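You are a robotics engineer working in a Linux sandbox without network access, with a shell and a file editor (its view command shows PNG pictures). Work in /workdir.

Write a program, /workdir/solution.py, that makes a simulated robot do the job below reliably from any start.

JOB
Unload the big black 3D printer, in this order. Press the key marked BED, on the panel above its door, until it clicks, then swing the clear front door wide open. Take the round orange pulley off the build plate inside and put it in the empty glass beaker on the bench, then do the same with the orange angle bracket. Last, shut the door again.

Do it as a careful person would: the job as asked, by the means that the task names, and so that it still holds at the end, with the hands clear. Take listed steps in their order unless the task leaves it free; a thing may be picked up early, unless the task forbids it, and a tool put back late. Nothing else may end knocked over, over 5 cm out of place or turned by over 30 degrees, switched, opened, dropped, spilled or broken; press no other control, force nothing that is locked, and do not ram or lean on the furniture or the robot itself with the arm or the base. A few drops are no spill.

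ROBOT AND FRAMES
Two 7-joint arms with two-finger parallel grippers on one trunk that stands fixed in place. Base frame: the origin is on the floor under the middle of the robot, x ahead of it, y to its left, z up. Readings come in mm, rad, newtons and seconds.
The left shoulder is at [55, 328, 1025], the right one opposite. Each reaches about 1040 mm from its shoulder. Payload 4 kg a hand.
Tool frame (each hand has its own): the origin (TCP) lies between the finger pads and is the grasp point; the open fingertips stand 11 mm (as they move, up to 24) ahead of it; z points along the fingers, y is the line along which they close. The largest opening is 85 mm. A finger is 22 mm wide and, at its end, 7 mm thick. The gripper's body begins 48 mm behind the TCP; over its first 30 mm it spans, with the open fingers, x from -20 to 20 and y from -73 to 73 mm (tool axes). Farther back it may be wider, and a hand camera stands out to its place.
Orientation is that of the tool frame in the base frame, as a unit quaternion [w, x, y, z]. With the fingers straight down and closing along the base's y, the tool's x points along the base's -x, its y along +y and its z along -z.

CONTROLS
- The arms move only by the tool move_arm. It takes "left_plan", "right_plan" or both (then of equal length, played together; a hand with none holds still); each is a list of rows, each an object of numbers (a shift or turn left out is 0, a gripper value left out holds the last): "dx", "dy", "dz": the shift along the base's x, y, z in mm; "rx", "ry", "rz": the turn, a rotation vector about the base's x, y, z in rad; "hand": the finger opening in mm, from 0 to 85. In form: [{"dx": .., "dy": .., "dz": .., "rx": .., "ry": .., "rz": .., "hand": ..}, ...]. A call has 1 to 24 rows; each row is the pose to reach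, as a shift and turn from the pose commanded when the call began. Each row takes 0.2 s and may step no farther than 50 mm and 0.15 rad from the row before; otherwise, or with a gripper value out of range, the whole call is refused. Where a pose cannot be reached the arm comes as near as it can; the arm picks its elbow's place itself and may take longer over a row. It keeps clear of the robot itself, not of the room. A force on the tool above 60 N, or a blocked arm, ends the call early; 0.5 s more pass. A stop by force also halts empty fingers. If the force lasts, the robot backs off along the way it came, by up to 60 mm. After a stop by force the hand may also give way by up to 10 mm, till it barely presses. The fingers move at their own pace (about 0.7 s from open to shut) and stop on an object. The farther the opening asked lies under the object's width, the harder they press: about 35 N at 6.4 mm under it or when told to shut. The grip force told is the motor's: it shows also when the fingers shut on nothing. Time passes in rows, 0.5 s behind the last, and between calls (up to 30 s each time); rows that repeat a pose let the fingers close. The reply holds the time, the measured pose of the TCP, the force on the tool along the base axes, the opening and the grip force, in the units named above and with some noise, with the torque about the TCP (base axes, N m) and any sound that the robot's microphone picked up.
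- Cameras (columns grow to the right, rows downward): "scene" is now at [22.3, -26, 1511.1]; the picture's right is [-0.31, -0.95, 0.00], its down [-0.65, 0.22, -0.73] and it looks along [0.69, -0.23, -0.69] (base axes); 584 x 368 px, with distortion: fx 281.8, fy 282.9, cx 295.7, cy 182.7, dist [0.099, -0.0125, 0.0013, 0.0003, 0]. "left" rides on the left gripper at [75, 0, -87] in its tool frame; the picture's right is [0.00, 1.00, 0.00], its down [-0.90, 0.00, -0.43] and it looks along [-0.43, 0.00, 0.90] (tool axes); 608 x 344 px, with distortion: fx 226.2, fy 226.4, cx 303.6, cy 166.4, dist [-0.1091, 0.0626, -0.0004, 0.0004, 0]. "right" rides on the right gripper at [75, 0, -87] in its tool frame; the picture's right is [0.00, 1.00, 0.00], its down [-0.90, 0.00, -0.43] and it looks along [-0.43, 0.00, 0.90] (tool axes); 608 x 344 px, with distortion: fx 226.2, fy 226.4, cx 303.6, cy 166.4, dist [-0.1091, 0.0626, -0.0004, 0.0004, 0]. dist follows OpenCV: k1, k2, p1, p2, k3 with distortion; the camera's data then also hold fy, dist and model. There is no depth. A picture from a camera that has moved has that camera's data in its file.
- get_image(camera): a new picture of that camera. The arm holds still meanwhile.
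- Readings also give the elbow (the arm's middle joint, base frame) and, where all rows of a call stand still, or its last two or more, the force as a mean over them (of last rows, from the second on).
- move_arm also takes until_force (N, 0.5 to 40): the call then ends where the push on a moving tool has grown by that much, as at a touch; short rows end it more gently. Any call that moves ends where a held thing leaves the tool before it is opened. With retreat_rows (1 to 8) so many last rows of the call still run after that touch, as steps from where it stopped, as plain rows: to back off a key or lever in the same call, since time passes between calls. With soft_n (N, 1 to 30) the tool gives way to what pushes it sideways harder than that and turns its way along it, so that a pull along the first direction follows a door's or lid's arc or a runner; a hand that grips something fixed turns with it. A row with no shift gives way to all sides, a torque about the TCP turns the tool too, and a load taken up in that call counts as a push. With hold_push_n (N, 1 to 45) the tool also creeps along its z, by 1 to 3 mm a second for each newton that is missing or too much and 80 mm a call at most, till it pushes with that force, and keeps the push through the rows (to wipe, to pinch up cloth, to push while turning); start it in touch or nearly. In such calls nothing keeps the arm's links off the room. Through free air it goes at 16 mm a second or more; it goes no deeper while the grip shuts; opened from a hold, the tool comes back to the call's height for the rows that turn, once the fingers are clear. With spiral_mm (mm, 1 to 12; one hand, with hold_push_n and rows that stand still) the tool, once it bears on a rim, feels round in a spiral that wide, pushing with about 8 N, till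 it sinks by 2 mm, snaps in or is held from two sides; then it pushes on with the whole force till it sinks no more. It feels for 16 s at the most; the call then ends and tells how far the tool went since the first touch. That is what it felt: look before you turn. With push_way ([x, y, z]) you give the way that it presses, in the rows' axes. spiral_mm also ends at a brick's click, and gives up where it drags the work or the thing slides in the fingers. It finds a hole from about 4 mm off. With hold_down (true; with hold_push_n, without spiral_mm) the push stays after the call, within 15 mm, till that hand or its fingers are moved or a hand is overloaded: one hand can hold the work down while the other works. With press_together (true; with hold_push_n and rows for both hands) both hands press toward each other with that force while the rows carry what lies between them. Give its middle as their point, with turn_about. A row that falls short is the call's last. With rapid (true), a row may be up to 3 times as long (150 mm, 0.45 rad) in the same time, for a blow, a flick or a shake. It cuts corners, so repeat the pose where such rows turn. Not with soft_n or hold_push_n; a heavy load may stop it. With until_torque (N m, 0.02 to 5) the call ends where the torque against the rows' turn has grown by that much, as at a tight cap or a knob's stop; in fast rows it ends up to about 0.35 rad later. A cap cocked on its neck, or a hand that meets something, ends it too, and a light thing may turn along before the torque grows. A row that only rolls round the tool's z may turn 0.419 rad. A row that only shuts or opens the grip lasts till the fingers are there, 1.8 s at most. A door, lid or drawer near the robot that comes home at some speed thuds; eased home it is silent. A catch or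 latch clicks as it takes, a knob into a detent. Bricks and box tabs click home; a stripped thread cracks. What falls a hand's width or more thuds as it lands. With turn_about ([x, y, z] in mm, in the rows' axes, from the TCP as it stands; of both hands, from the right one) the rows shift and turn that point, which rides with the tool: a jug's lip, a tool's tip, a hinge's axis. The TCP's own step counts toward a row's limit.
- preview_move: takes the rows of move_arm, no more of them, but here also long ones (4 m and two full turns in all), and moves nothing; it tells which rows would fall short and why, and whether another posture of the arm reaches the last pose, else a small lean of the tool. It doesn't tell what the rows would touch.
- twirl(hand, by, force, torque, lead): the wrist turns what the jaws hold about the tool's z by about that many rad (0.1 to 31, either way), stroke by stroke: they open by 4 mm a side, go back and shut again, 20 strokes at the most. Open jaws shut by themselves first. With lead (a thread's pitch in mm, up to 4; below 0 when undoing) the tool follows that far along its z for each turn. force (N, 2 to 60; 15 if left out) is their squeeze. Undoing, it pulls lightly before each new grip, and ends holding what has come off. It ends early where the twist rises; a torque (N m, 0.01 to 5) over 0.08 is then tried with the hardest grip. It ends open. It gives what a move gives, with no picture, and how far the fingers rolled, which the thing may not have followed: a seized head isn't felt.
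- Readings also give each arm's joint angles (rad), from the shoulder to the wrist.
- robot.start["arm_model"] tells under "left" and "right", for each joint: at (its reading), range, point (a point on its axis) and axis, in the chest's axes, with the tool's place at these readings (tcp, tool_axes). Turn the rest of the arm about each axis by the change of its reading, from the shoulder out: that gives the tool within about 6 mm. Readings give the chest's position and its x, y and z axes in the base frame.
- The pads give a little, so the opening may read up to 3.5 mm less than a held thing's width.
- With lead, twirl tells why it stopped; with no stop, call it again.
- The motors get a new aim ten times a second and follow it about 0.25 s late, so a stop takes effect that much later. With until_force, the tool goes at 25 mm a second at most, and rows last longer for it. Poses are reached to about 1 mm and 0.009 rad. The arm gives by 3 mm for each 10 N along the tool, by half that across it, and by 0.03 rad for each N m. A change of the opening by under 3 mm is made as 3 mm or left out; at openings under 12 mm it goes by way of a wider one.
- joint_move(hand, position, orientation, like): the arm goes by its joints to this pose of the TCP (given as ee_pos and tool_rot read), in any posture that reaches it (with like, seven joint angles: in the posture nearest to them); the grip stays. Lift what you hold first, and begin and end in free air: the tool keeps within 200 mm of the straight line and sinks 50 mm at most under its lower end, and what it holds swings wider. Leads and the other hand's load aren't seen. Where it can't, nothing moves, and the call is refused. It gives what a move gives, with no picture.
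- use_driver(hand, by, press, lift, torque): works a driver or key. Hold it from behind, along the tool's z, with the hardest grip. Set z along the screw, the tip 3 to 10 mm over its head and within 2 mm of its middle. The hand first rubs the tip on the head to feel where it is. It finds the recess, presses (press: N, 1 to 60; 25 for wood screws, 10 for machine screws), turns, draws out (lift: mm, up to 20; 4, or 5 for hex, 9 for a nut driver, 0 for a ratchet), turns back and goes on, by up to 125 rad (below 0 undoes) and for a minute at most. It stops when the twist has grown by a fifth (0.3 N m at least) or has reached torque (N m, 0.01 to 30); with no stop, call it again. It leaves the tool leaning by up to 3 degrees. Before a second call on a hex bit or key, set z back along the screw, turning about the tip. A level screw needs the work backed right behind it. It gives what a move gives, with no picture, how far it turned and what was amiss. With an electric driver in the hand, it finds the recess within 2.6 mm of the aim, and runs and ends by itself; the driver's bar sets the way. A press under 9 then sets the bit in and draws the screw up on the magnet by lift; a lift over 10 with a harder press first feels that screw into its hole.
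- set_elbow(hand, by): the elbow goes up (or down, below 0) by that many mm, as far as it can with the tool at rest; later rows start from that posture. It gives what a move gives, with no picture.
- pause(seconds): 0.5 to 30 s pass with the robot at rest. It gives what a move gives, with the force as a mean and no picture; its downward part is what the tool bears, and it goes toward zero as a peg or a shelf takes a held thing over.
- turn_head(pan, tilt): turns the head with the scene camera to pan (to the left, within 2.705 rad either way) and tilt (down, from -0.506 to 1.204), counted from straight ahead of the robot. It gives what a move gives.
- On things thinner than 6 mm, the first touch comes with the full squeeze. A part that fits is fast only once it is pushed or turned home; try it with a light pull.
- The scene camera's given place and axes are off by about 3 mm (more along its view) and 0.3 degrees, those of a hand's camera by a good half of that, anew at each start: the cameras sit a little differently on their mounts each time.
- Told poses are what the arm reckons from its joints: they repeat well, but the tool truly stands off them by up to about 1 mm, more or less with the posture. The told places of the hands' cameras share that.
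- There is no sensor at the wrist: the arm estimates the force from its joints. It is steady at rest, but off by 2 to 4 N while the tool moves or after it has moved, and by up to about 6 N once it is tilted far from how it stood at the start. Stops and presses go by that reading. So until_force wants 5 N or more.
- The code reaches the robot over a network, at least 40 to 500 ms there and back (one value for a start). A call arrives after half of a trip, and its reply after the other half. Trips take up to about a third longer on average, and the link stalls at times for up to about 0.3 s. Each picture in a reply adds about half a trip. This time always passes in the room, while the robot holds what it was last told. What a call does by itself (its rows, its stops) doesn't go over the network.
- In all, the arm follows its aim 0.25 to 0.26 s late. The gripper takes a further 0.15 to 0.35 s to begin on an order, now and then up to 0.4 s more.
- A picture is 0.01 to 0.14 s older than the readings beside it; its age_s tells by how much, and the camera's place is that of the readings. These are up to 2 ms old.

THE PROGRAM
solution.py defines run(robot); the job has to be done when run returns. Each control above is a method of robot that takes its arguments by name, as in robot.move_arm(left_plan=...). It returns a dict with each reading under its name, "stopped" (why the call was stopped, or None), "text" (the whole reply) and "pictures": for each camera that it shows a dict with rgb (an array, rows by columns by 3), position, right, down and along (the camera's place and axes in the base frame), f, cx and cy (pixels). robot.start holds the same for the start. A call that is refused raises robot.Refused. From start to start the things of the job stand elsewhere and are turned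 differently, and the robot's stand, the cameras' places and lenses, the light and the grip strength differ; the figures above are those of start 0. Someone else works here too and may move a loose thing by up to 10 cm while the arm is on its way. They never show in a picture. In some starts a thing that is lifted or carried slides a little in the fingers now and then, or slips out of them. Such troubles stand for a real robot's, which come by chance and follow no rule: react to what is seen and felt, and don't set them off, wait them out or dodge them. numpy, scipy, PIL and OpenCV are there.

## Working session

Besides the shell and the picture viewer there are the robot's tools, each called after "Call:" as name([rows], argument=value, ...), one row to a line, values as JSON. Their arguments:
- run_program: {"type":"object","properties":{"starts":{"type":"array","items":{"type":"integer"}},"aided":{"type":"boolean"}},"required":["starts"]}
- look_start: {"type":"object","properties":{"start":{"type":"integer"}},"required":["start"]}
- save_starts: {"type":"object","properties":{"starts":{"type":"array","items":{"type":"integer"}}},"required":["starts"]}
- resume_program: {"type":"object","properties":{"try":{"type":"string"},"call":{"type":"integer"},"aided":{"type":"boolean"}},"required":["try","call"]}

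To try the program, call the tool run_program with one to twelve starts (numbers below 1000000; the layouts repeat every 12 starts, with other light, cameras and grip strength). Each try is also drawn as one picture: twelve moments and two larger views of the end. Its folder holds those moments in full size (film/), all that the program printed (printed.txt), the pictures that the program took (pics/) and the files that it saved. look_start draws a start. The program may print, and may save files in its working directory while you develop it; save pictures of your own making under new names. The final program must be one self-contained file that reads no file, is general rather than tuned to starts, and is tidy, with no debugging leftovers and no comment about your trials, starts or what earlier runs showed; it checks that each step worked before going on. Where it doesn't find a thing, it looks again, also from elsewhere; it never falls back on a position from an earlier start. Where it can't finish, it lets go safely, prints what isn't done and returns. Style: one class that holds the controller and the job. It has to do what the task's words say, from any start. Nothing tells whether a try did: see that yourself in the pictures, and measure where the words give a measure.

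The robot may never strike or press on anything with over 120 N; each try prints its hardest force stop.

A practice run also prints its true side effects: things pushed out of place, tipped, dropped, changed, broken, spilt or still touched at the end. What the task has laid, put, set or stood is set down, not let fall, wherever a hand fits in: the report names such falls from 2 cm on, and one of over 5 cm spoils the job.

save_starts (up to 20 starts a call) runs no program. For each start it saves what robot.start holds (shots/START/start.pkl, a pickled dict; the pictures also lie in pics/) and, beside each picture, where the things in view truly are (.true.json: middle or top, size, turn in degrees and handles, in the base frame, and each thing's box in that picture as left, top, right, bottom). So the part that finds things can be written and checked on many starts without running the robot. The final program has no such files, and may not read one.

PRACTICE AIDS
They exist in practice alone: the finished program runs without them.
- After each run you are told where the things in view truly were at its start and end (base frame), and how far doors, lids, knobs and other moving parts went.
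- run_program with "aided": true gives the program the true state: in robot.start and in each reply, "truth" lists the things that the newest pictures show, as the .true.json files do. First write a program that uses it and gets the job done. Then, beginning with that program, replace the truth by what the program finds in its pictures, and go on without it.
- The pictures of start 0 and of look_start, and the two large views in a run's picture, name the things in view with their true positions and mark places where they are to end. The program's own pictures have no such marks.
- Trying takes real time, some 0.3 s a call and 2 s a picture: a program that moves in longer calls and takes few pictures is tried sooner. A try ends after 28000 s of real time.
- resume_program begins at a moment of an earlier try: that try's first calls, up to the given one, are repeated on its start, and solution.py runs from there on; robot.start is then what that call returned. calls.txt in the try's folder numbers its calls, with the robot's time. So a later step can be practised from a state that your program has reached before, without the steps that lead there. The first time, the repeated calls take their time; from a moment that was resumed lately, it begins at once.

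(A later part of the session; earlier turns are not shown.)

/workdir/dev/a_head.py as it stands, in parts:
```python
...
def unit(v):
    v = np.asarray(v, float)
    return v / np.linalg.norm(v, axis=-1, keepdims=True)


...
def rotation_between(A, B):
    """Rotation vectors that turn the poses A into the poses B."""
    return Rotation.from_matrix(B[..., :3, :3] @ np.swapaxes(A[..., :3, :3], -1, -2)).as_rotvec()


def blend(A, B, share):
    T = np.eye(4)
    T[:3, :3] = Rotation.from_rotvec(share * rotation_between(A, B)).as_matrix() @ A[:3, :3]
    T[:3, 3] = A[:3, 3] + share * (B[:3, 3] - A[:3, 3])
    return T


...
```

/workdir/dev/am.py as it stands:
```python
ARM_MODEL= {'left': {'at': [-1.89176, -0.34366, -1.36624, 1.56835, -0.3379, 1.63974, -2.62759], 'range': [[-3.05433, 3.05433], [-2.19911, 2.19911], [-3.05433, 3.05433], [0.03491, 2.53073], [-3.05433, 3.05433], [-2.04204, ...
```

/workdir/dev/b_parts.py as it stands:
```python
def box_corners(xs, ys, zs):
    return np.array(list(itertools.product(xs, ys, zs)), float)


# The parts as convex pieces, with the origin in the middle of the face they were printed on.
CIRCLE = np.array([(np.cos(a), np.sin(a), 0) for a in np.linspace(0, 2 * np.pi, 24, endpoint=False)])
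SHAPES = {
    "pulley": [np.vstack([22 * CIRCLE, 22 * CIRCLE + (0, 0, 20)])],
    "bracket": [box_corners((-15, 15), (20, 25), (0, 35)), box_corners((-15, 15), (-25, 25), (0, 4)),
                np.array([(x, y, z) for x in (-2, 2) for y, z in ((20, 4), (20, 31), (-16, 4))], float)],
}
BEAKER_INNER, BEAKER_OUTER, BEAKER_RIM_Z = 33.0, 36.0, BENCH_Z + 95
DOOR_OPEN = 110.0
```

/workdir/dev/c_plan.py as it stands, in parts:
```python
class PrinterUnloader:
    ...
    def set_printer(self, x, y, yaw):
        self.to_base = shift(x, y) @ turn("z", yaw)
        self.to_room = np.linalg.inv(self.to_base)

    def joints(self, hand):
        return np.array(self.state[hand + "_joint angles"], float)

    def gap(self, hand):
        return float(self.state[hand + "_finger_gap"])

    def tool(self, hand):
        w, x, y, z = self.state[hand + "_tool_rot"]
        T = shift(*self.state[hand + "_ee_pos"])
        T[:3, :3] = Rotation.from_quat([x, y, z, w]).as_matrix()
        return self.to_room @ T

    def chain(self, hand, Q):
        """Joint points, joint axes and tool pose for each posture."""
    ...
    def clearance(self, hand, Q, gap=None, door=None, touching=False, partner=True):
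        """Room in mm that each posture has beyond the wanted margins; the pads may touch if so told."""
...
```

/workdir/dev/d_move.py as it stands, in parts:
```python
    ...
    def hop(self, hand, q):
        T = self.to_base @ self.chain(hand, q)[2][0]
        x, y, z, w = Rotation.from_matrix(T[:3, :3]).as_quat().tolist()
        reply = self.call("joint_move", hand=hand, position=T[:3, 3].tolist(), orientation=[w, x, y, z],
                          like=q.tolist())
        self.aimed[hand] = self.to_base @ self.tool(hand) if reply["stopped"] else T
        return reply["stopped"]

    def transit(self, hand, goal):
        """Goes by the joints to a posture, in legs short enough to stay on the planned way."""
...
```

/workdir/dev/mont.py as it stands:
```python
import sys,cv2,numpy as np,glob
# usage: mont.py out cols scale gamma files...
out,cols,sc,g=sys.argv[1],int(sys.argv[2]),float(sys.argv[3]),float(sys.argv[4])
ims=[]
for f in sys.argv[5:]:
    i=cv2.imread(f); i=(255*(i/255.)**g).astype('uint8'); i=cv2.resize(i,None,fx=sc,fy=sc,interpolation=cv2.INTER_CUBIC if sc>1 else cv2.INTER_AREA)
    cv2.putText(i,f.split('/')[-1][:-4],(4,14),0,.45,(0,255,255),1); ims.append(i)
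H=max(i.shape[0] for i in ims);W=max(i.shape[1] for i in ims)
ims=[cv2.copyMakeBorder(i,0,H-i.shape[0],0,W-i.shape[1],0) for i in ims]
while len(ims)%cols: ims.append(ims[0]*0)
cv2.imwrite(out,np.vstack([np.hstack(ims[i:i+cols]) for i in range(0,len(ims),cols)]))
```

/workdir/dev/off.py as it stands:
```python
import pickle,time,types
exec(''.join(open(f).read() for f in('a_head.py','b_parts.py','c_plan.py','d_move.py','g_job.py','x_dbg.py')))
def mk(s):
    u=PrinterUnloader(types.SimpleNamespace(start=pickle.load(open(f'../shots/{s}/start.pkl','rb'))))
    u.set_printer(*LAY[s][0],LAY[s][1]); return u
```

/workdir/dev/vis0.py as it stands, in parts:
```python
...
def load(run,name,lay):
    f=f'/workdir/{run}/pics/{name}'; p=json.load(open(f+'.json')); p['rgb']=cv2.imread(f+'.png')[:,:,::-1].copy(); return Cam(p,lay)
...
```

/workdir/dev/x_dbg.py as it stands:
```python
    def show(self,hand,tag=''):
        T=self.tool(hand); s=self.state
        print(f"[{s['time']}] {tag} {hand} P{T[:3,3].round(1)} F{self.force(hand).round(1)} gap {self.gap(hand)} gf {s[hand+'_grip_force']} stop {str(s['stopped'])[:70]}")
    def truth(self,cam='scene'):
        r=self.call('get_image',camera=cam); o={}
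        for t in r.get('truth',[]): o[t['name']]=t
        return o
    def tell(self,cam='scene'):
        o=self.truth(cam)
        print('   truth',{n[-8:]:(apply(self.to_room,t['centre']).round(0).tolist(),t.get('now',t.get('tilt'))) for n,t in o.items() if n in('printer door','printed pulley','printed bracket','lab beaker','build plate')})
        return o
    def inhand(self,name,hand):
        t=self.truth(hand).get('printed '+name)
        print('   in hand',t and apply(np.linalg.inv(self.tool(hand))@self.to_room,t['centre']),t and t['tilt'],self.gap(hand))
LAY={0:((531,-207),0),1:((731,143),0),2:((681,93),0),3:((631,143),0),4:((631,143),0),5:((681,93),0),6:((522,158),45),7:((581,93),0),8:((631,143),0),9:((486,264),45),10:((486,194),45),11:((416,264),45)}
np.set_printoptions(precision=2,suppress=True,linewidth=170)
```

View /workdir/pics/m1.png

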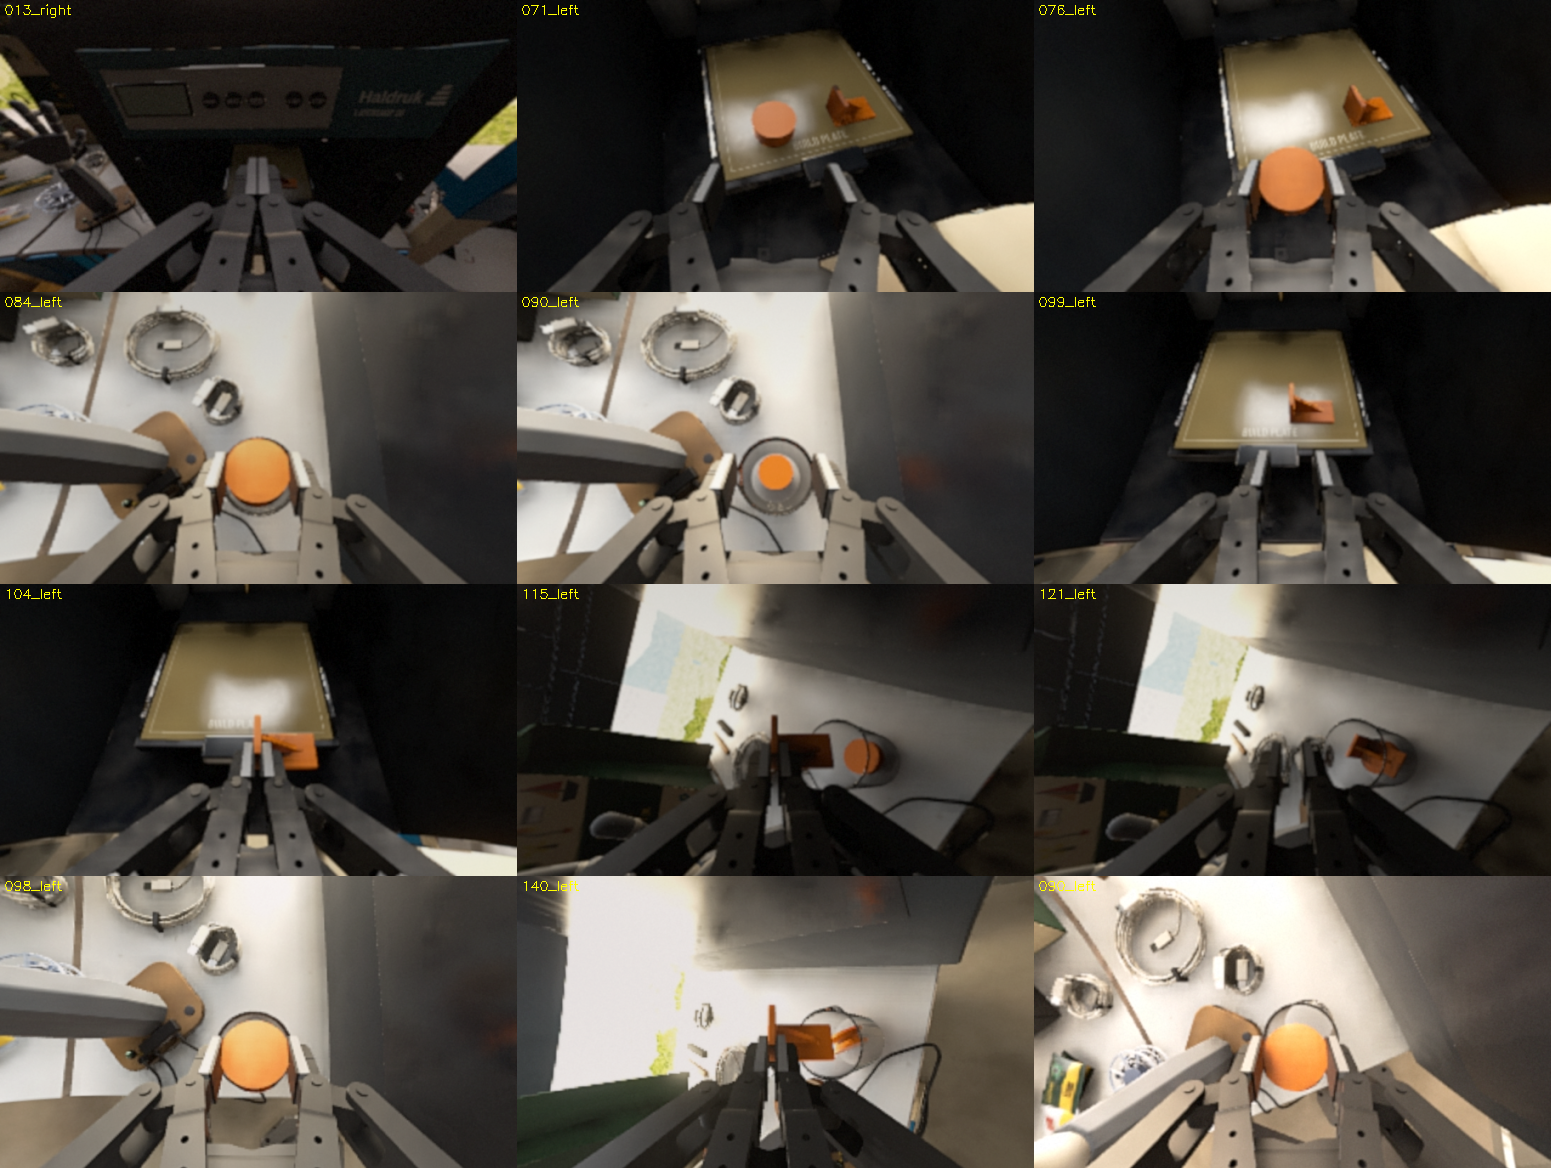

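```bash
cd /workdir/dev; tail -8 ../runs/010_start12/calls.txt; grep -h refused ../runs/010_start*/printed.txt ../runs/009*/printed.txt | head -30 > /tmp/ref.txt; cat > t6.py <<'E'
exec(open('off.py').read())
import re,glob
def leg(u,hand,a,b):
    P=u.chain(hand,np.linspace(a,b,30))[2][:,:3,3]; d=unit(P[-1]-P[0]); r=P-P[0]; t=np.clip(r@d,0,np.linalg.norm(P[-1]-P[0]))
    return min(P[0,2],P[-1,2])-P[:,2].min(), np.linalg.norm(r-t[:,None]*d,axis=1).max()
def sig(u,hand,Q):
    p,a,T=u.chain(hand,Q); J=np.concatenate([np.cross(a,T[:,None,:3,3]-p)/300,a],2); return np.linalg.svd(J,compute_uv=0)[:,-1]
for run,s,hand in(('009_start3',3,'left'),('010_start14',2,'left'),('010_start18',6,'right')):
    u=mk(s)
    for l in open(f'../runs/{run}/printed.txt'):
        if 'refused' in l:
            a,b=[np.array(x.split(),float) for x in re.findall(r'\[([^\]]*)\]',l)]
            print(run,np.round(leg(u,hand,a,b)),sig(u,hand,[a,b]),u.clearance(hand,np.linspace(a,b,20),partner=False).min().round(),b)
for run in glob.glob('../runs/010*'):
    for l in open(run+'/printed.txt'):
        if 'refollow' in l or ' hop ' in l: print(run[-7:],l.rstrip())
u=mk(10); print(sig(u,'right',[[1.76,-0.1,1.23,1.95,-1.07,0.21,1.25]]))
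Q=u.rng.uniform(u.models['left']['low'],u.models['left']['high'],(2000,7)); print(np.percentile(sig(u,'left',Q),[5,25,50,75,95])); print(u.models['left']['low'],u.models['left']['high'])
E
python t6.py
```

```text
20 43.6 s move_arm
21 46.0 s move_arm
22 47.3 s move_arm
23 49.3 s move_arm
24 50.6 s move_arm
25 52.9 s joint_move
26 54.9 s joint_move
27 56.9 s move_arm
009_start3 [ 0. 34.] [0.12 0.04] 46.0 [ 1.25 -0.04  0.62  1.7   1.44 -0.14 -2.42]
009_start3 [ 0. 30.] [0.13 0.06] 31.0 [-0.04  0.19  0.01  1.49  2.4  -0.04 -1.99]
009_start3 [ 0. 51.] [0.13 0.16] 21.0 [ 0.18  0.32  0.46  1.33  2.46 -0.32 -2.06]
010_start14 [ 0. 85.] [0.1  0.18] 27.0 [-1.13  0.22 -1.89  1.44 -1.8  -0.59  0.07]
010_start14 [ 0. 97.] [0.1  0.19] 27.0 [-1.03  0.25 -1.78  1.42 -1.76 -0.55 -0.1 ]
010_start14 [ 0. 91.] [0.1  0.16] 27.0 [-1.05  0.19 -1.72  1.43 -1.84 -0.53 -0.04]
010_start14 [ 0. 57.] [0.1  0.06] 27.0 [-1.19 -0.01 -1.74  1.37 -1.94 -0.31 -0.06]
010_start14 [ 0. 67.] [0.1  0.04] 27.0 [-1.14  0.   -1.66  1.31 -1.97 -0.33 -0.01]
010_start14 [  0. 104.] [0.1 0.1] 27.0 [-0.87  0.09 -1.4   1.32 -1.96 -0.57 -0.28]
010_start14 [ 0. 79.] [0.1  0.08] 27.0 [-1.07  0.1  -1.52  1.23 -0.85  0.89  1.2 ]
010_start14 [ 0. 41.] [0.01 0.22] 62.0 [-0.55  0.4  -0.97  0.9  -0.1   1.24  1.96]
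010_start14 [ 0. 47.] [0.11 0.03] 67.0 [-0.19 -0.18 -0.42  1.73 -1.35  0.05  2.1 ]
010_start18 [ 0. 20.] [0.04 0.09] 65.0 [ 1.12 -0.09  0.85  1.74 -1.67 -0.29  0.19]
010_start18 [ 0. 16.] [0.04 0.14] 61.0 [ 1.02  0.13  0.45  1.48 -1.74 -0.44  0.35]
start18    hop right [ 2.39 -0.74  1.34  1.52 -0.98 -0.61  0.25] [-0.05  0.23  0.29  0.    0.11  0.27 -0.41] 35.5 None
start22    refollow bad [-9.] [1.] [ 1.76 -0.1   1.23  1.95 -1.07  0.21  1.25] [ 0.02 -0.01  0.01 -0.    0.05 -0.01 -0.05]
start22    refollow bad [-9.] [1.] [ 1.76 -0.1   1.23  1.95 -1.07  0.21  1.25] [-0.   -0.   -0.01 -0.    0.02 -0.   -0.03]
[0.07]
[0.04 0.13 0.25 0.35 0.49]
[-3.05 -2.2  -3.05  0.03 -3.05 -2.04 -3.05] [3.05 2.2  3.05 2.53 3.05 2.04 3.05]
```

```bash
cd /workdir/dev; grep -n "" ../runs/010_start14/printed.txt | sed -n 6,14p | cut -c1-150; sed -n 52,75p ../runs/010_start14/calls.txt | cut -c1-80 | tr '\n' ';'; head -c 300 am.py
```

```text
6:  door left handle 6 55.0 110.0
7:[84.6] pinched left P[-310.7 -185.5 1068.4] F[-0.3 -3.  -1.3] gap 8.0 gf 41.8 stop None
8:  carrier pulley left 0.47 -1.94 (-30, 80, 120) [9.6 8.9]
9:[115.0] gripped left P[ 127.7 -140.1  939.5] F[-1.5 -1.9 -1. ] gap 42.4 gf 41.5 stop None
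10:[117.9] lifted left P[  60.  -121.8  971.4] F[ 1.5 -1.2 -1.2] gap 42.4 gf 41.8 stop None
11:   in hand [-5.54  0.05 18.99] 0 42.4
12:   refused it found no way there; nothing moved [-1.7  -0.43 -2.09  1.76 -1.71  0.31  0.39] [-1.13  0.22 -1.89  1.44 -1.8  -0.59  0.07]
13:   refused it found no way there; nothing moved [-1.7  -0.43 -2.09  1.76 -1.71  0.31  0.39] [-1.03  0.25 -1.78  1.42 -1.76 -0.55 -0.1 ]
14:   refused it found no way there; nothing moved [-1.7  -0.43 -2.09  1.76 -1.71  0.31  0.39] [-1.05  0.19 -1.72  1.43 -1.84 -0.53 -0.04]
52 113.0 s move_arm;53 115.0 s move_arm;54 117.9 s move_arm;55 118.0 s get_image;56 118.2 s get_image;57 121.1 s joint_move;58 123.2 s joint_move;59 124.7 s joint_move;60 135.1 s joint_move;61 139.2 s joint_move;62 142.4 s joint_move;63 144.1 s joint_move;64 144.3 s get_image;65 144.5 s get_image;66 147.2 s move_arm;67 149.1 s move_arm;68 150.5 s move_arm;69 150.6 s get_image;70 150.8 s get_image;71 151.0 s get_image;72 153.9 s move_arm;73 156.9 s joint_move;74 158.3 s joint_move;75 160.8 s joint_move;ARM_MODEL= {'left': {'at': [-1.89176, -0.34366, -1.36624, 1.56835, -0.3379, 1.63974, -2.62759], 'range': [[-3.05433, 3.05433], [-2.19911, 2.19911], [-3.05433, 3.05433], [0.03491, 2.53073], [-3.05433, 3.05433], [-2.04204, 2.04204], [-3.05433, 3.05433]], 'point': [[60.0, 330.0, -128.4], [54.9, 328.3, 
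```

```bash
cd /workdir/dev; cat > y1.py <<'E'
def run(robot):
    robot.start.setdefault('arm_model',ARM_MODEL)
    u=PrinterUnloader(robot); u.set_printer(*LAY[2][0],0); u.door=110
    a=u.joints('left'); print(a,u.tool('left')[:3,3])
    b=np.array([-1.13,0.22,-1.89,1.44,-1.8,-0.59,0.07])
    def go(q,tag):
        t=u.state['time']
        try:
            s=u.hop('left',q); print(tag,'ok',u.joints('left')-q,s,round(u.state['time']-t,1),u.tool('left')[:3,2],u.tool('left')[:3,0]); return True
        except robot.Refused as e: print(tag,'refused',e); return False
    for f in (1,.8,.6,.4,.2):
        if go(a+f*(b-a),f): break
    for f in np.arange(f+.1,1.01,.1): go(a+f*(b-a),round(f,1))
    go(a,'back')
    print(u.state['text'][:900])
E
cat a_head.py b_parts.py c_plan.py d_move.py x_dbg.py am.py y1.py > ../solution.py
```

```text
(no output)
```

Call:
resume_program(try="010_start14", call=57, aided=true)

```text
start 14: the program ran to its end; ended at 133 s after 14 calls; force stops 1, the hardest at 60 N; side effects: printer stop was pressed out of turn; old pulley is still touched; picture: runs/011_start14/film.png
truly, at the start (base frame, mm): printer bed key middle [679.0, -67.0, 1213.0], slid to -0.0 (shut 0.0, open 2.0); printer door middle [685.0, -95.0, 1013.0], turned to 0.0 degrees (shut 0.0, open 115.0); printed pulley middle [820.0, -50.0, 924.0], turned -90.0 degrees; lab beaker middle [779.0, 232.0, 857.0], turned -92.0 degrees; printed bracket middle [820.0, -140.0, 931.0], turned -90.0 degrees; printer stop key middle [679.0, -129.0, 1213.0], slid to -0.0 (shut 0.0, open 2.0); printer start key middle [679.0, -105.0, 1213.0], slid to -0.0 (shut 0.0, open 2.0); laminated sign middle [697.0, -610.0, 1144.0], turned -90.0 degrees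; printer heat key middle [679.0, -44.0, 1213.0], slid to -0.0 (shut 0.0, open 2.0); printer model key middle [679.0, -21.0, 1213.0], slid to -0.0 (shut 0.0, open 2.0)
truly, at the end (base frame, mm): printer bed key middle [678.0, -68.0, 1213.0], slid to -0.0 (shut 0.0, open 2.0); printer door middle [502.0, 152.0, 1013.0], turned to 110.0 degrees (shut 0.0, open 115.0); printed pulley middle [621.0, 135.0, 1479.0], turned 9.0 degrees; lab beaker middle [779.0, 232.0, 857.0], turned -92.0 degrees; printed bracket middle [819.0, -141.0, 931.0], turned -90.0 degrees; printer model key middle [678.0, -22.0, 1213.0], slid to -0.0 (shut 0.0, open 2.0); printer heat key middle [678.0, -45.0, 1213.0], slid to -0.0 (shut 0.0, open 2.0); printer start key middle [678.0, -106.0, 1213.0], slid to -0.0 (shut 0.0, open 2.0); printer stop key middle [678.0, -130.0, 1213.0], slid to -0.0 (shut 0.0, open 2.0)
truly, parts that move: printer bed key slides from 0 (shut) to 2 (open) mm: -0 at the start, -0 to 2 on the way, -0 at the end; printer door turns from 0 (shut) to 115 (open) degrees: 0 at the start, 0 to 110 on the way, 110 at the end; printer stop key slides from 0 (shut) to 2 (open) mm: -0 at the start, -0 to -0 on the way, -0 at the end; printer start key slides from 0 (shut) to 2 (open) mm: -0 at the start, -0 to -0 on the way, -0 at the end; printer heat key slides from 0 (shut) to 2 (open) mm: -0 at the start, -0 to -0 on the way, -0 at the end; printer model key slides from 0 (shut) to 2 (open) mm: -0 at the start, -0 to -0 on the way, -0 at the end; printer lid turns from 0 (shut) to 100 (open) degrees: -0 at the start, -0 to -0 on the way, -0 at the end; printer gantry slides from -80 (shut) to 120 (open) mm: 120 at the start, 118.2 to 120 on the way, 118.2 at the end
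[-1.95 -1.   -2.04  1.5  -1.74  0.39  0.94] [  35.8 -162.1  961.1]
1 refused it found no way there; nothing moved
0.8 refused it found no way there; nothing moved
0.6 refused it found no way there; nothing moved
0.4 refused it found no way there; nothing moved
0.2 ok [ 0.02 -0.05  0.08  0.    0.03  0.05 -0.07] None 2.1 [ 0.89 -0.31 -0.33] [0.4  0.21 0.89]
0.3 ok [ 0.05 -0.1   0.09  0.02  0.04  0.08 -0.02] stopped (left hand): the force on the tool passed its limit at 60 N (the readings are from after the stop); the commanded pose is now the measured one 1.7 [ 0.9  -0.35 -0.26] [0.37 0.27 0.89]
0.4 ok [ 0.01 -0.02  0.04  0.    0.05  0.02 -0.07] None 1.4 [ 0.93 -0.34 -0.11] [0.3  0.58 0.76]
0.5 ok [ 0.01 -0.01  0.01  0.    0.03  0.01 -0.04] None 1.2 [ 0.94 -0.33 -0.03] [0.28 0.74 0.62]
0.6 ok [ 0.01 -0.    0.02  0.   -0.01  0.01  0.01] None 1.1 [ 0.95 -0.31  0.01] [0.27 0.86 0.44]
0.7 ok [ 0.03 -0.01  0.04 -0.01 -0.06  0.01  0.04] None 1.1 [ 0.96 -0.27  0.03] [0.26 0.94 0.24]
0.8 ok [ 0.07 -0.01  0.08 -0.   -0.02  0.01  0.01] None 1.2 [ 0.97 -0.24  0.03] [0.24 0.97 0.02]
0.9 ok [ 0.09  0.02  0.05 -0.    0.04 -0.04 -0.02] None 1.2 [ 0.98 -0.21 -0.01] [ 0.21  0.96 -0.19]
1.0 ok [ 0.02  0.01  0.    0.01  0.03 -0.01 -0.02] None 1.1 [ 0.98 -0.19 -0.07] [ 0.15  0.91 -0.39]
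back refused it found no way there; nothing moved
time: 133.2
left_ee_pos: [614.0, 144.3, 1477.4]
left_tool_rot: [0.604, 0.459, 0.568, 0.318]
left_force: [0.2, -4.6, 0.1]
left_torque: [0.17, -0.08, 0.64]
left_finger_gap: 43.3
left_grip_force: 42.2
left_joint angles: [-1.112, 0.229, -1.887, 1.445, -1.768, -0.602, 0.047]
left_elbow: [86.9, 416.0, 1436.1]
right_ee_pos: [82.8, -658.8, 1149.8]
right_tool_rot: [0.001, 0.991, 0.0, 0.131]
right_force: [-0.4, 0.5, -0.4]
right_torque: [0.05, 0.15, -0.22]
right_finger_gap: 35.7
right_grip_force: 0.1
right_joint angles: [0.298, -0.644, 1.175, 1.541, -2.749, -1.674, -2.213]
right_elbow: [-174.0, -411.9, 1364.9]
chest position: [0.1, 0.0, 1024.8]
chest axes: [[1.0, 0.0, 0.0], [0.0, 1.0, 0.0], [0.0, 0.0, 1.0]]
head pan, tilt: [-0.106, 0.672]
stops so far: 1, the hardest at 60 N
```

```bash
cd /workdir/dev; cat > y1.py <<'E'
def run(robot):
    import pickle
    robot.start.setdefault('arm_model',ARM_MODEL)
    u=PrinterUnloader(robot); u.set_printer(*LAY[2][0],0); u.door=110; u.load['left']=(-6,0,19,25)
    print(u.joints('left'),u.tool('left')[:3,3])
    u.transit('left',np.array([-1.5,-0.2,-2.0,2.1,-1.71,0.31,0.39]))
    log=[]; m=u.models['left']; home=u.joints('left')
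    while len(log)<70:
        a=u.joints('left'); b=np.clip(a+0.3*(home-a)+u.rng.uniform(-1,1,7)*u.rng.uniform(.2,.8),m['low']+.2,m['high']-.2)
        if u.clearance('left',np.linspace(a,b,20)).min()<70: 
            if u.rng.random()<.002: log.append(None)
            continue
        t=u.state['time']
        try: s=u.hop('left',b); log.append((a,b,u.joints('left'),u.state['time']-t))
        except robot.Refused as e: log.append((a,b,None,0)); s=None
        if s: print(s); break
    pickle.dump(log,open('log.pkl','wb')); print(sum(l is not None and l[2] is None for l in log),'refused',u.gap('left'))
E
cat a_head.py b_parts.py c_plan.py d_move.py x_dbg.py am.py y1.py > ../solution.py; python - <<'E'
exec(open('/workdir/dev/off.py').read())
u=mk(2); u.door=110
print(u.clearance('left',[[-1.5,-0.2,-2.0,2.1,-1.71,0.31,0.39]],partner=False))
E
```

```text
[47.21]
```

Call:
resume_program(try="010_start14", call=59, aided=true)

```text
start 14: the program ran to its end; ended at 126 s after 1 calls; force stops 0; side effects: old pulley is still touched; picture: runs/012_start14/film.png
truly, at the start (base frame, mm): printer bed key middle [679.0, -67.0, 1213.0], slid to -0.0 (shut 0.0, open 2.0); printer door middle [685.0, -95.0, 1013.0], turned to 0.0 degrees (shut 0.0, open 115.0); printed pulley middle [820.0, -50.0, 924.0], turned -90.0 degrees; lab beaker middle [779.0, 232.0, 857.0], turned -92.0 degrees; printed bracket middle [820.0, -140.0, 931.0], turned -90.0 degrees; printer stop key middle [679.0, -129.0, 1213.0], slid to -0.0 (shut 0.0, open 2.0); printer start key middle [679.0, -105.0, 1213.0], slid to -0.0 (shut 0.0, open 2.0); laminated sign middle [697.0, -610.0, 1144.0], turned -90.0 degrees; printer heat key middle [679.0, -44.0, 1213.0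], slid to -0.0 (shut 0.0, open 2.0); printer model key middle [679.0, -21.0, 1213.0], slid to -0.0 (shut 0.0, open 2.0)
truly, at the end (base frame, mm): printer bed key middle [679.0, -67.0, 1213.0], slid to -0.0 (shut 0.0, open 2.0); printer door middle [502.0, 153.0, 1013.0], turned to 109.9 degrees (shut 0.0, open 115.0); printed pulley middle [470.0, -50.0, 1072.0], turned -52.0 degrees; lab beaker middle [779.0, 232.0, 857.0], turned -92.0 degrees; printed bracket middle [820.0, -140.0, 931.0], turned -90.0 degrees; printer heat key middle [679.0, -44.0, 1213.0], slid to -0.0 (shut 0.0, open 2.0); printer model key middle [679.0, -21.0, 1213.0], slid to -0.0 (shut 0.0, open 2.0); printer start key middle [679.0, -105.0, 1213.0], slid to -0.0 (shut 0.0, open 2.0); printer stop key middle [679.0, -129.0, 1213.0], slid to -0.0 (shut 0.0, open 2.0); build plate middle [869.0, -94.0, 918.0], turned -90.0 degrees
truly, parts that move: printer bed key slides from 0 (shut) to 2 (open) mm: -0 at the start, -0 to -0 on the way, -0 at the end; printer door turns from 0 (shut) to 115 (open) degrees: 0 at the start, 0 to 109.9 on the way, 109.9 at the end; printer stop key slides from 0 (shut) to 2 (open) mm: -0 at the start, -0 to -0 on the way, -0 at the end; printer start key slides from 0 (shut) to 2 (open) mm: -0 at the start, -0 to -0 on the way, -0 at the end; printer heat key slides from 0 (shut) to 2 (open) mm: -0 at the start, -0 to -0 on the way, -0 at the end; printer model key slides from 0 (shut) to 2 (open) mm: -0 at the start, -0 to -0 on the way, -0 at the end; bed carriage slides from 0 (shut) to 267 (open) mm: -0 at the start, -0 to -0 on the way, -0 at the end; printer gantry slides from -80 (shut) to 120 (open) mm: 120 at the start, 120 to 120 on the way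, 120 at the end
[-1.7  -0.43 -2.09  1.76 -1.71  0.31  0.39] [-104.9 -187.5 1149.5]
0 refused 42.4
```

```bash
cd /workdir/dev; sed -i 's/min()<70: /min()<30: /; s/if u.rng.random()<.002: log.append(None)/pass/' y1.py; cat a_head.py b_parts.py c_plan.py d_move.py x_dbg.py am.py y1.py > ../solution.py
```

```text
(no output)
```

Call:
resume_program(try="010_start14", call=59, aided=true)

```text
start 14: the program ran to its end; ended at 155 s after 18 calls; force stops 1, the hardest at 79 N; side effects: old pulley is still touched; picture: runs/013_start14/film.png
truly, at the start (base frame, mm): printer bed key middle [679.0, -67.0, 1213.0], slid to -0.0 (shut 0.0, open 2.0); printer door middle [685.0, -95.0, 1013.0], turned to 0.0 degrees (shut 0.0, open 115.0); printed pulley middle [820.0, -50.0, 924.0], turned -90.0 degrees; lab beaker middle [779.0, 232.0, 857.0], turned -92.0 degrees; printed bracket middle [820.0, -140.0, 931.0], turned -90.0 degrees; printer stop key middle [679.0, -129.0, 1213.0], slid to -0.0 (shut 0.0, open 2.0); printer start key middle [679.0, -105.0, 1213.0], slid to -0.0 (shut 0.0, open 2.0); laminated sign middle [697.0, -610.0, 1144.0], turned -90.0 degrees; printer heat key middle [679.0, -44.0, 1213.0], slid to -0.0 (shut 0.0, open 2.0); printer model key middle [679.0, -21.0, 1213.0], slid to -0.0 (shut 0.0, open 2.0)
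truly, at the end (base frame, mm): printer door middle [502.0, 153.0, 1013.0], turned to 109.9 degrees (shut 0.0, open 115.0); printed pulley middle [333.0, -200.0, 1436.0], turned -112.0 degrees; lab beaker middle [779.0, 232.0, 857.0], turned -92.0 degrees; printed bracket middle [820.0, -140.0, 931.0], turned -90.0 degrees
truly, parts that move: printer bed key slides from 0 (shut) to 2 (open) mm: -0 at the start, -0 to -0 on the way, -0 at the end; printer door turns from 0 (shut) to 115 (open) degrees: 0 at the start, 0 to 109.9 on the way, 109.9 at the end; printer stop key slides from 0 (shut) to 2 (open) mm: -0 at the start, -0 to -0 on the way, -0 at the end; printer start key slides from 0 (shut) to 2 (open) mm: -0 at the start, -0 to -0 on the way, -0 at the end; printer heat key slides from 0 (shut) to 2 (open) mm: -0 at the start, -0 to -0 on the way, -0 at the end; printer model key slides from 0 (shut) to 2 (open) mm: -0 at the start, -0 to -0 on the way, -0 at the end; bed carriage slides from 0 (shut) to 267 (open) mm: -0 at the start, -0 to -0 on the way, -0 at the end; printer gantry slides from -80 (shut) to 120 (open) mm: 120 at the start, 120 to 120 on the way, 120 at the end
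[-1.7  -0.43 -2.09  1.76 -1.71  0.31  0.39] [-104.9 -187.5 1149.5]
stopped (left hand): the force on the tool passed its limit at 79 N (the readings are from after the stop); the commanded pose is now the measured one
3 refused 42.4
```

```bash
cd /workdir/dev; cat > t6.py <<'E'
exec(open('off.py').read())
u=mk(2); u.door=110; hand='left'
for a,b,r,dt in pickle.load(open('../runs/013_start14/log.pkl','rb')):
    p,_,T=u.chain(hand,np.linspace(a,b,21))
    dev=max(np.linalg.norm(rotation_between(T[i],blend(T[0],T[-1],i/20))) for i in range(21))
    up=T[0,2,:3]; tilt=np.degrees(np.arccos(np.clip(T[:,2,:3]@up,-1,1)))
    print('REF' if r is None else 'ok ',T[-1,:3,3].round(),'rot %.2f dev %.2f tilt %.0f/%.0f'%(np.linalg.norm(rotation_between(T[0],T[-1])),dev,tilt.max(),tilt[-1]),'dq %.2f dt %.1f'%(np.abs(a-b).max(),dt),b,'' if r is None else np.abs(r-b).max().round(2))
print(a,b,r); print(u.clearance(hand,[a,b,r],partner=False),u.chain(hand,r)[0][0].round())
E
python t6.py
```

```text
REF [-402. -272. 1109.] rot 0.17 dev 0.05 tilt 7/7 dq 0.55 dt 0.0 [-1.05 -0.16 -2.21  2.01 -2.26 -0.12  0.58] 
ok  [-175. -138. 1466.] rot 0.91 dev 0.05 tilt 50/50 dq 0.49 dt 3.4 [-1.53  0.12 -2.27  1.61 -1.81 -0.01 -0.06] 0.03
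ok  [-262.  -23. 1569.] rot 0.71 dev 0.04 tilt 37/37 dq 0.57 dt 2.7 [-1.58  0.45 -2.18  1.69 -1.69  0.57  0.52] 0.04
ok  [-537. -209. 1267.] rot 0.79 dev 0.02 tilt 24/24 dq 0.56 dt 2.3 [-1.13  0.27 -2.07  2.24 -1.81  0.82  0.81] 0.05
REF [-165.  418. 1328.] rot 1.83 dev 0.14 tilt 33/33 dq 0.72 dt 0.0 [-1.8   0.49 -1.36  2.33 -2.53  1.22  1.43] 
ok  [-437. -196. 1193.] rot 0.41 dev 0.01 tilt 14/14 dq 0.22 dt 1.4 [-1.3   0.15 -2.05  2.33 -1.98  0.76  0.73] 0.07
ok  [-346. -157. 1026.] rot 0.81 dev 0.01 tilt 46/46 dq 0.35 dt 1.8 [-1.2  -0.18 -1.86  2.27 -1.71  0.4   0.81] 0.07
ok  [-272. -148. 1115.] rot 0.19 dev 0.00 tilt 11/11 dq 0.21 dt 1.3 [-1.06 -0.14 -1.58  2.14 -1.67  0.46  0.87] 0.02
ok  [-487. -191. 1162.] rot 0.99 dev 0.04 tilt 55/55 dq 0.55 dt 2.5 [-1.27  0.2  -2.1   2.33 -1.74  0.68  0.3 ] 0.08
ok  [-363. -119. 1081.] rot 0.57 dev 0.01 tilt 31/31 dq 0.28 dt 1.7 [-1.48  0.16 -2.13  2.33 -1.52  0.38  0.51] 0.1
ok  [-519. -187. 1033.] rot 0.69 dev 0.01 tilt 30/30 dq 0.49 dt 2.4 [-0.88  0.08 -2.24  2.33 -1.83 -0.11  0.99] 0.11
REF [-288. -111. 1031.] rot 0.61 dev 0.10 tilt 12/12 dq 0.59 dt 0.0 [-0.96 -0.45 -1.56  2.33 -2.26  0.32  1.26] 
ok  [-347. -218. 1085.] rot 0.31 dev 0.02 tilt 13/13 dq 0.30 dt 1.6 [-1.07 -0.15 -2.01  2.12 -1.68  0.06  0.96] 0.07
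ok  [-454. -302. 1244.] rot 1.12 dev 0.03 tilt 64/64 dq 0.51 dt 2.4 [-1.18  0.03 -2.26  2.01 -2.03  0.35  0.37] 0.09
ok  [-352. -199. 1093.] rot 0.48 dev 0.01 tilt 22/22 dq 0.30 dt 1.6 [-1.02 -0.05 -1.91  2.17 -1.74  0.16  0.18] 0.01
ok  [-383. -303. 1295.] rot 0.61 dev 0.03 tilt 31/31 dq 0.34 dt 1.7 [-0.82  0.03 -1.94  1.83 -1.56  0.04  0.44] 0.1
ok  [ -54.  277. 1207.] rot 0.69 dev 0.03 tilt 4/4 dq 0.67 dt 1.7 [-1.5   0.64 -1.49  1.88 -1.08  0.29  0.59] 0.69
[-0.83  0.01 -1.93  1.83 -1.48  0.05  0.34] [-1.5   0.64 -1.49  1.88 -1.08  0.29  0.59] [-0.81  0.2  -2.03  1.71 -1.46 -0.13  0.42]
[ 89.62 131.51  88.1 ] [[-621.  237.  896.]
 [-625.  241. 1025.]
 [-602.  275. 1231.]
 [-579.  302. 1439.]
 [-517.  104. 1430.]
 [-482.    4. 1426.]
 [-407. -146. 1417.]]
```

View /workdir/runs/013_start14/film.png

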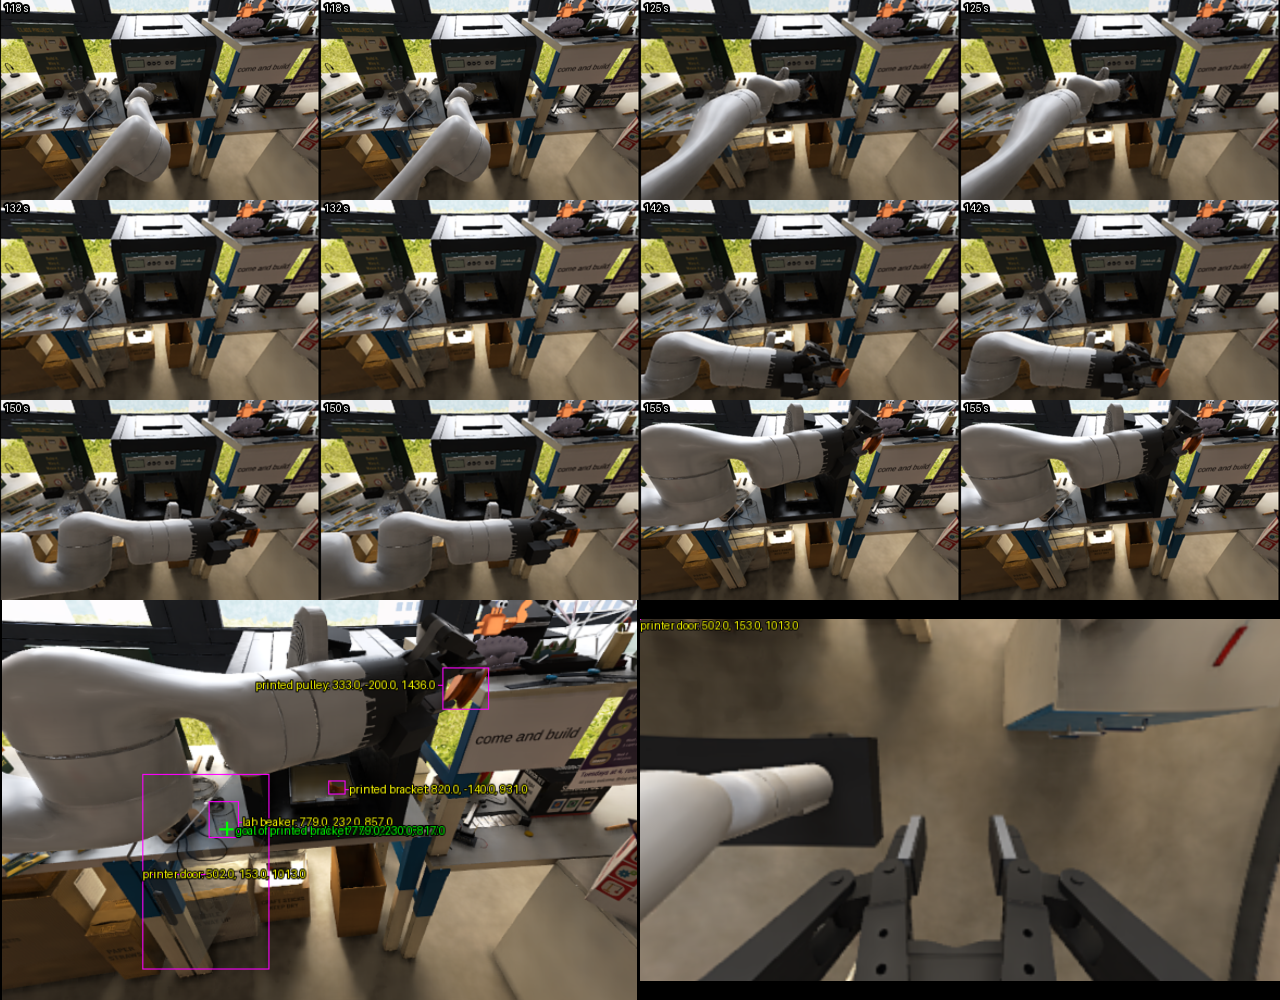

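```bash
cd /workdir/dev; cat > y1.py <<'E'
def run(robot):
    print(robot.start['text'][:700])
    for tilt in (-0.3,0.55):
        for pan in (2.5,1.25,0,-1.25,-2.5):
            robot.turn_head(pan=pan,tilt=tilt); robot.get_image(camera='scene')
    robot.get_image(camera='left')
E
cp y1.py ../solution.py; tail -4 ../runs/013_start14/calls.txt; python - <<'E'
exec(open('/workdir/dev/off.py').read())
u=mk(2)
p,a,T=u.chain('left',[[-0.81,0.2,-2.03,1.71,-1.46,-0.13,0.42]]); J=np.concatenate([np.cross(a,T[:,None,:3,3]-p)/300,a],2); print(np.linalg.svd(J,compute_uv=0))
E
```

```text
71 149.8 s joint_move
72 151.4 s joint_move
73 153.1 s joint_move
74 154.8 s joint_move
[[3.62 2.43 1.65 0.69 0.3  0.04]]
```

Call:
resume_program(try="013_start14", call=74, aided=true)

```text
start 14: the program ran to its end; ended at 177 s after 21 calls; force stops 3, the hardest at 77 N; side effects: old pulley is still touched; picture: runs/014_start14/film.png
truly, at the start (base frame, mm): printer bed key middle [679.0, -67.0, 1213.0], slid to -0.0 (shut 0.0, open 2.0); printer door middle [685.0, -95.0, 1013.0], turned to 0.0 degrees (shut 0.0, open 115.0); printed pulley middle [820.0, -50.0, 924.0], turned -90.0 degrees; lab beaker middle [779.0, 232.0, 857.0], turned -92.0 degrees; printed bracket middle [820.0, -140.0, 931.0], turned -90.0 degrees; printer stop key middle [679.0, -129.0, 1213.0], slid to -0.0 (shut 0.0, open 2.0); printer start key middle [679.0, -105.0, 1213.0], slid to -0.0 (shut 0.0, open 2.0); laminated sign middle [697.0, -610.0, 1144.0], turned -90.0 degrees; printer heat key middle [679.0, -44.0, 1213.0], slid to -0.0 (shut 0.0, open 2.0); printer model key middle [679.0, -21.0, 1213.0], slid to -0.0 (shut 0.0, open 2.0)
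truly, at the end (base frame, mm): printer door middle [502.0, 153.0, 1013.0], turned to 109.9 degrees (shut 0.0, open 115.0); printed pulley middle [303.0, -182.0, 1685.0], turned 170.0 degrees
truly, parts that move: printer bed key slides from 0 (shut) to 2 (open) mm: -0 at the start, -0 to -0 on the way, -0 at the end; printer door turns from 0 (shut) to 115 (open) degrees: 0 at the start, 0 to 109.9 on the way, 109.9 at the end; printer stop key slides from 0 (shut) to 2 (open) mm: -0 at the start, -0 to -0 on the way, -0 at the end; printer start key slides from 0 (shut) to 2 (open) mm: -0 at the start, -0 to -0 on the way, -0 at the end; printer heat key slides from 0 (shut) to 2 (open) mm: -0 at the start, -0 to -0 on the way, -0 at the end; printer model key slides from 0 (shut) to 2 (open) mm: -0 at the start, -0 to -0 on the way, -0 at the end; bed carriage slides from 0 (shut) to 267 (open) mm: -0 at the start, -0 to -0 on the way, -0 at the end; printer gantry slides from -80 (shut) to 120 (open) mm: 120 at the start, 120 to 120 on the way, 120 at the end
time: 153.8
left_ee_pos: [297.0, -199.0, 1302.6]
left_tool_rot: [0.572, 0.784, 0.01, 0.241]
left_force: [-3.1, 1.3, -33.5]
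left_torque: [-2.84, -1.71, 0.49]
left_finger_gap: 42.4
left_grip_force: 41.6
left_joint angles: [-0.798, 0.094, -1.979, 1.84, -1.552, -0.044, 0.445]
left_elbow: [73.0, 364.1, 1444.0]
right_ee_pos: [83.0, -657.3, 1150.7]
right_tool_rot: [0.001, 0.991, 0.001, 0.131]
right_force: [0.4, 0.2, 1.8]
right_torque: [0.14, 0.21, 0.05]
right_finger_gap: 35.7
right_grip_force: 0.0
right_joint angles: [0.298, -0.641, 1.173, 1.541, -2.749, -1.674, -2.215]
right_elbow: [-173.0, -411.9, 1365.9]
chest position: [-0.6, 0.6, 1025.1]
chest axes: [[1.0, 0.0, 0.0005], [0.0, 1.0, -0.0008], [-
```

```bash
cd /workdir; tail -24 runs/014_start14/calls.txt | tr '\n' ';'; python dev/mont.py pics/m1.png 3 0.85 0.8 $(ls runs/014_start14/pics/*.png | tail -11); tail -8 runs/014_start14/printed.txt
```

```text
72 151.2 s joint_move;73 152.8 s joint_move;74 153.8 s joint_move;75 155.1 s turn_head;76 155.2 s get_image;77 156.8 s turn_head;78 156.9 s get_image;79 158.8 s turn_head;80 158.9 s get_image;81 161.0 s turn_head;82 161.1 s get_image;83 163.1 s turn_head;84 163.2 s get_image;85 167.8 s turn_head;86 167.9 s get_image;87 170.0 s turn_head;88 170.1 s get_image;89 172.1 s turn_head;90 172.3 s get_image;91 174.3 s turn_head;92 174.4 s get_image;93 176.5 s turn_head;94 176.7 s get_image;95 176.8 s get_image;right_force: [0.4, 0.2, 1.8]
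right_torque: [0.14, 0.21, 0.05]
right_finger_gap: 35.7
right_grip_force: 0.0
right_joint angles: [0.298, -0.641, 1.173, 1.541, -2.749, -1.674, -2.215]
right_elbow: [-173.0, -411.9, 1365.9]
chest position: [-0.6, 0.6, 1025.1]
chest axes: [[1.0, 0.0, 0.0005], [0.0, 1.0, -0.0008], [-
```

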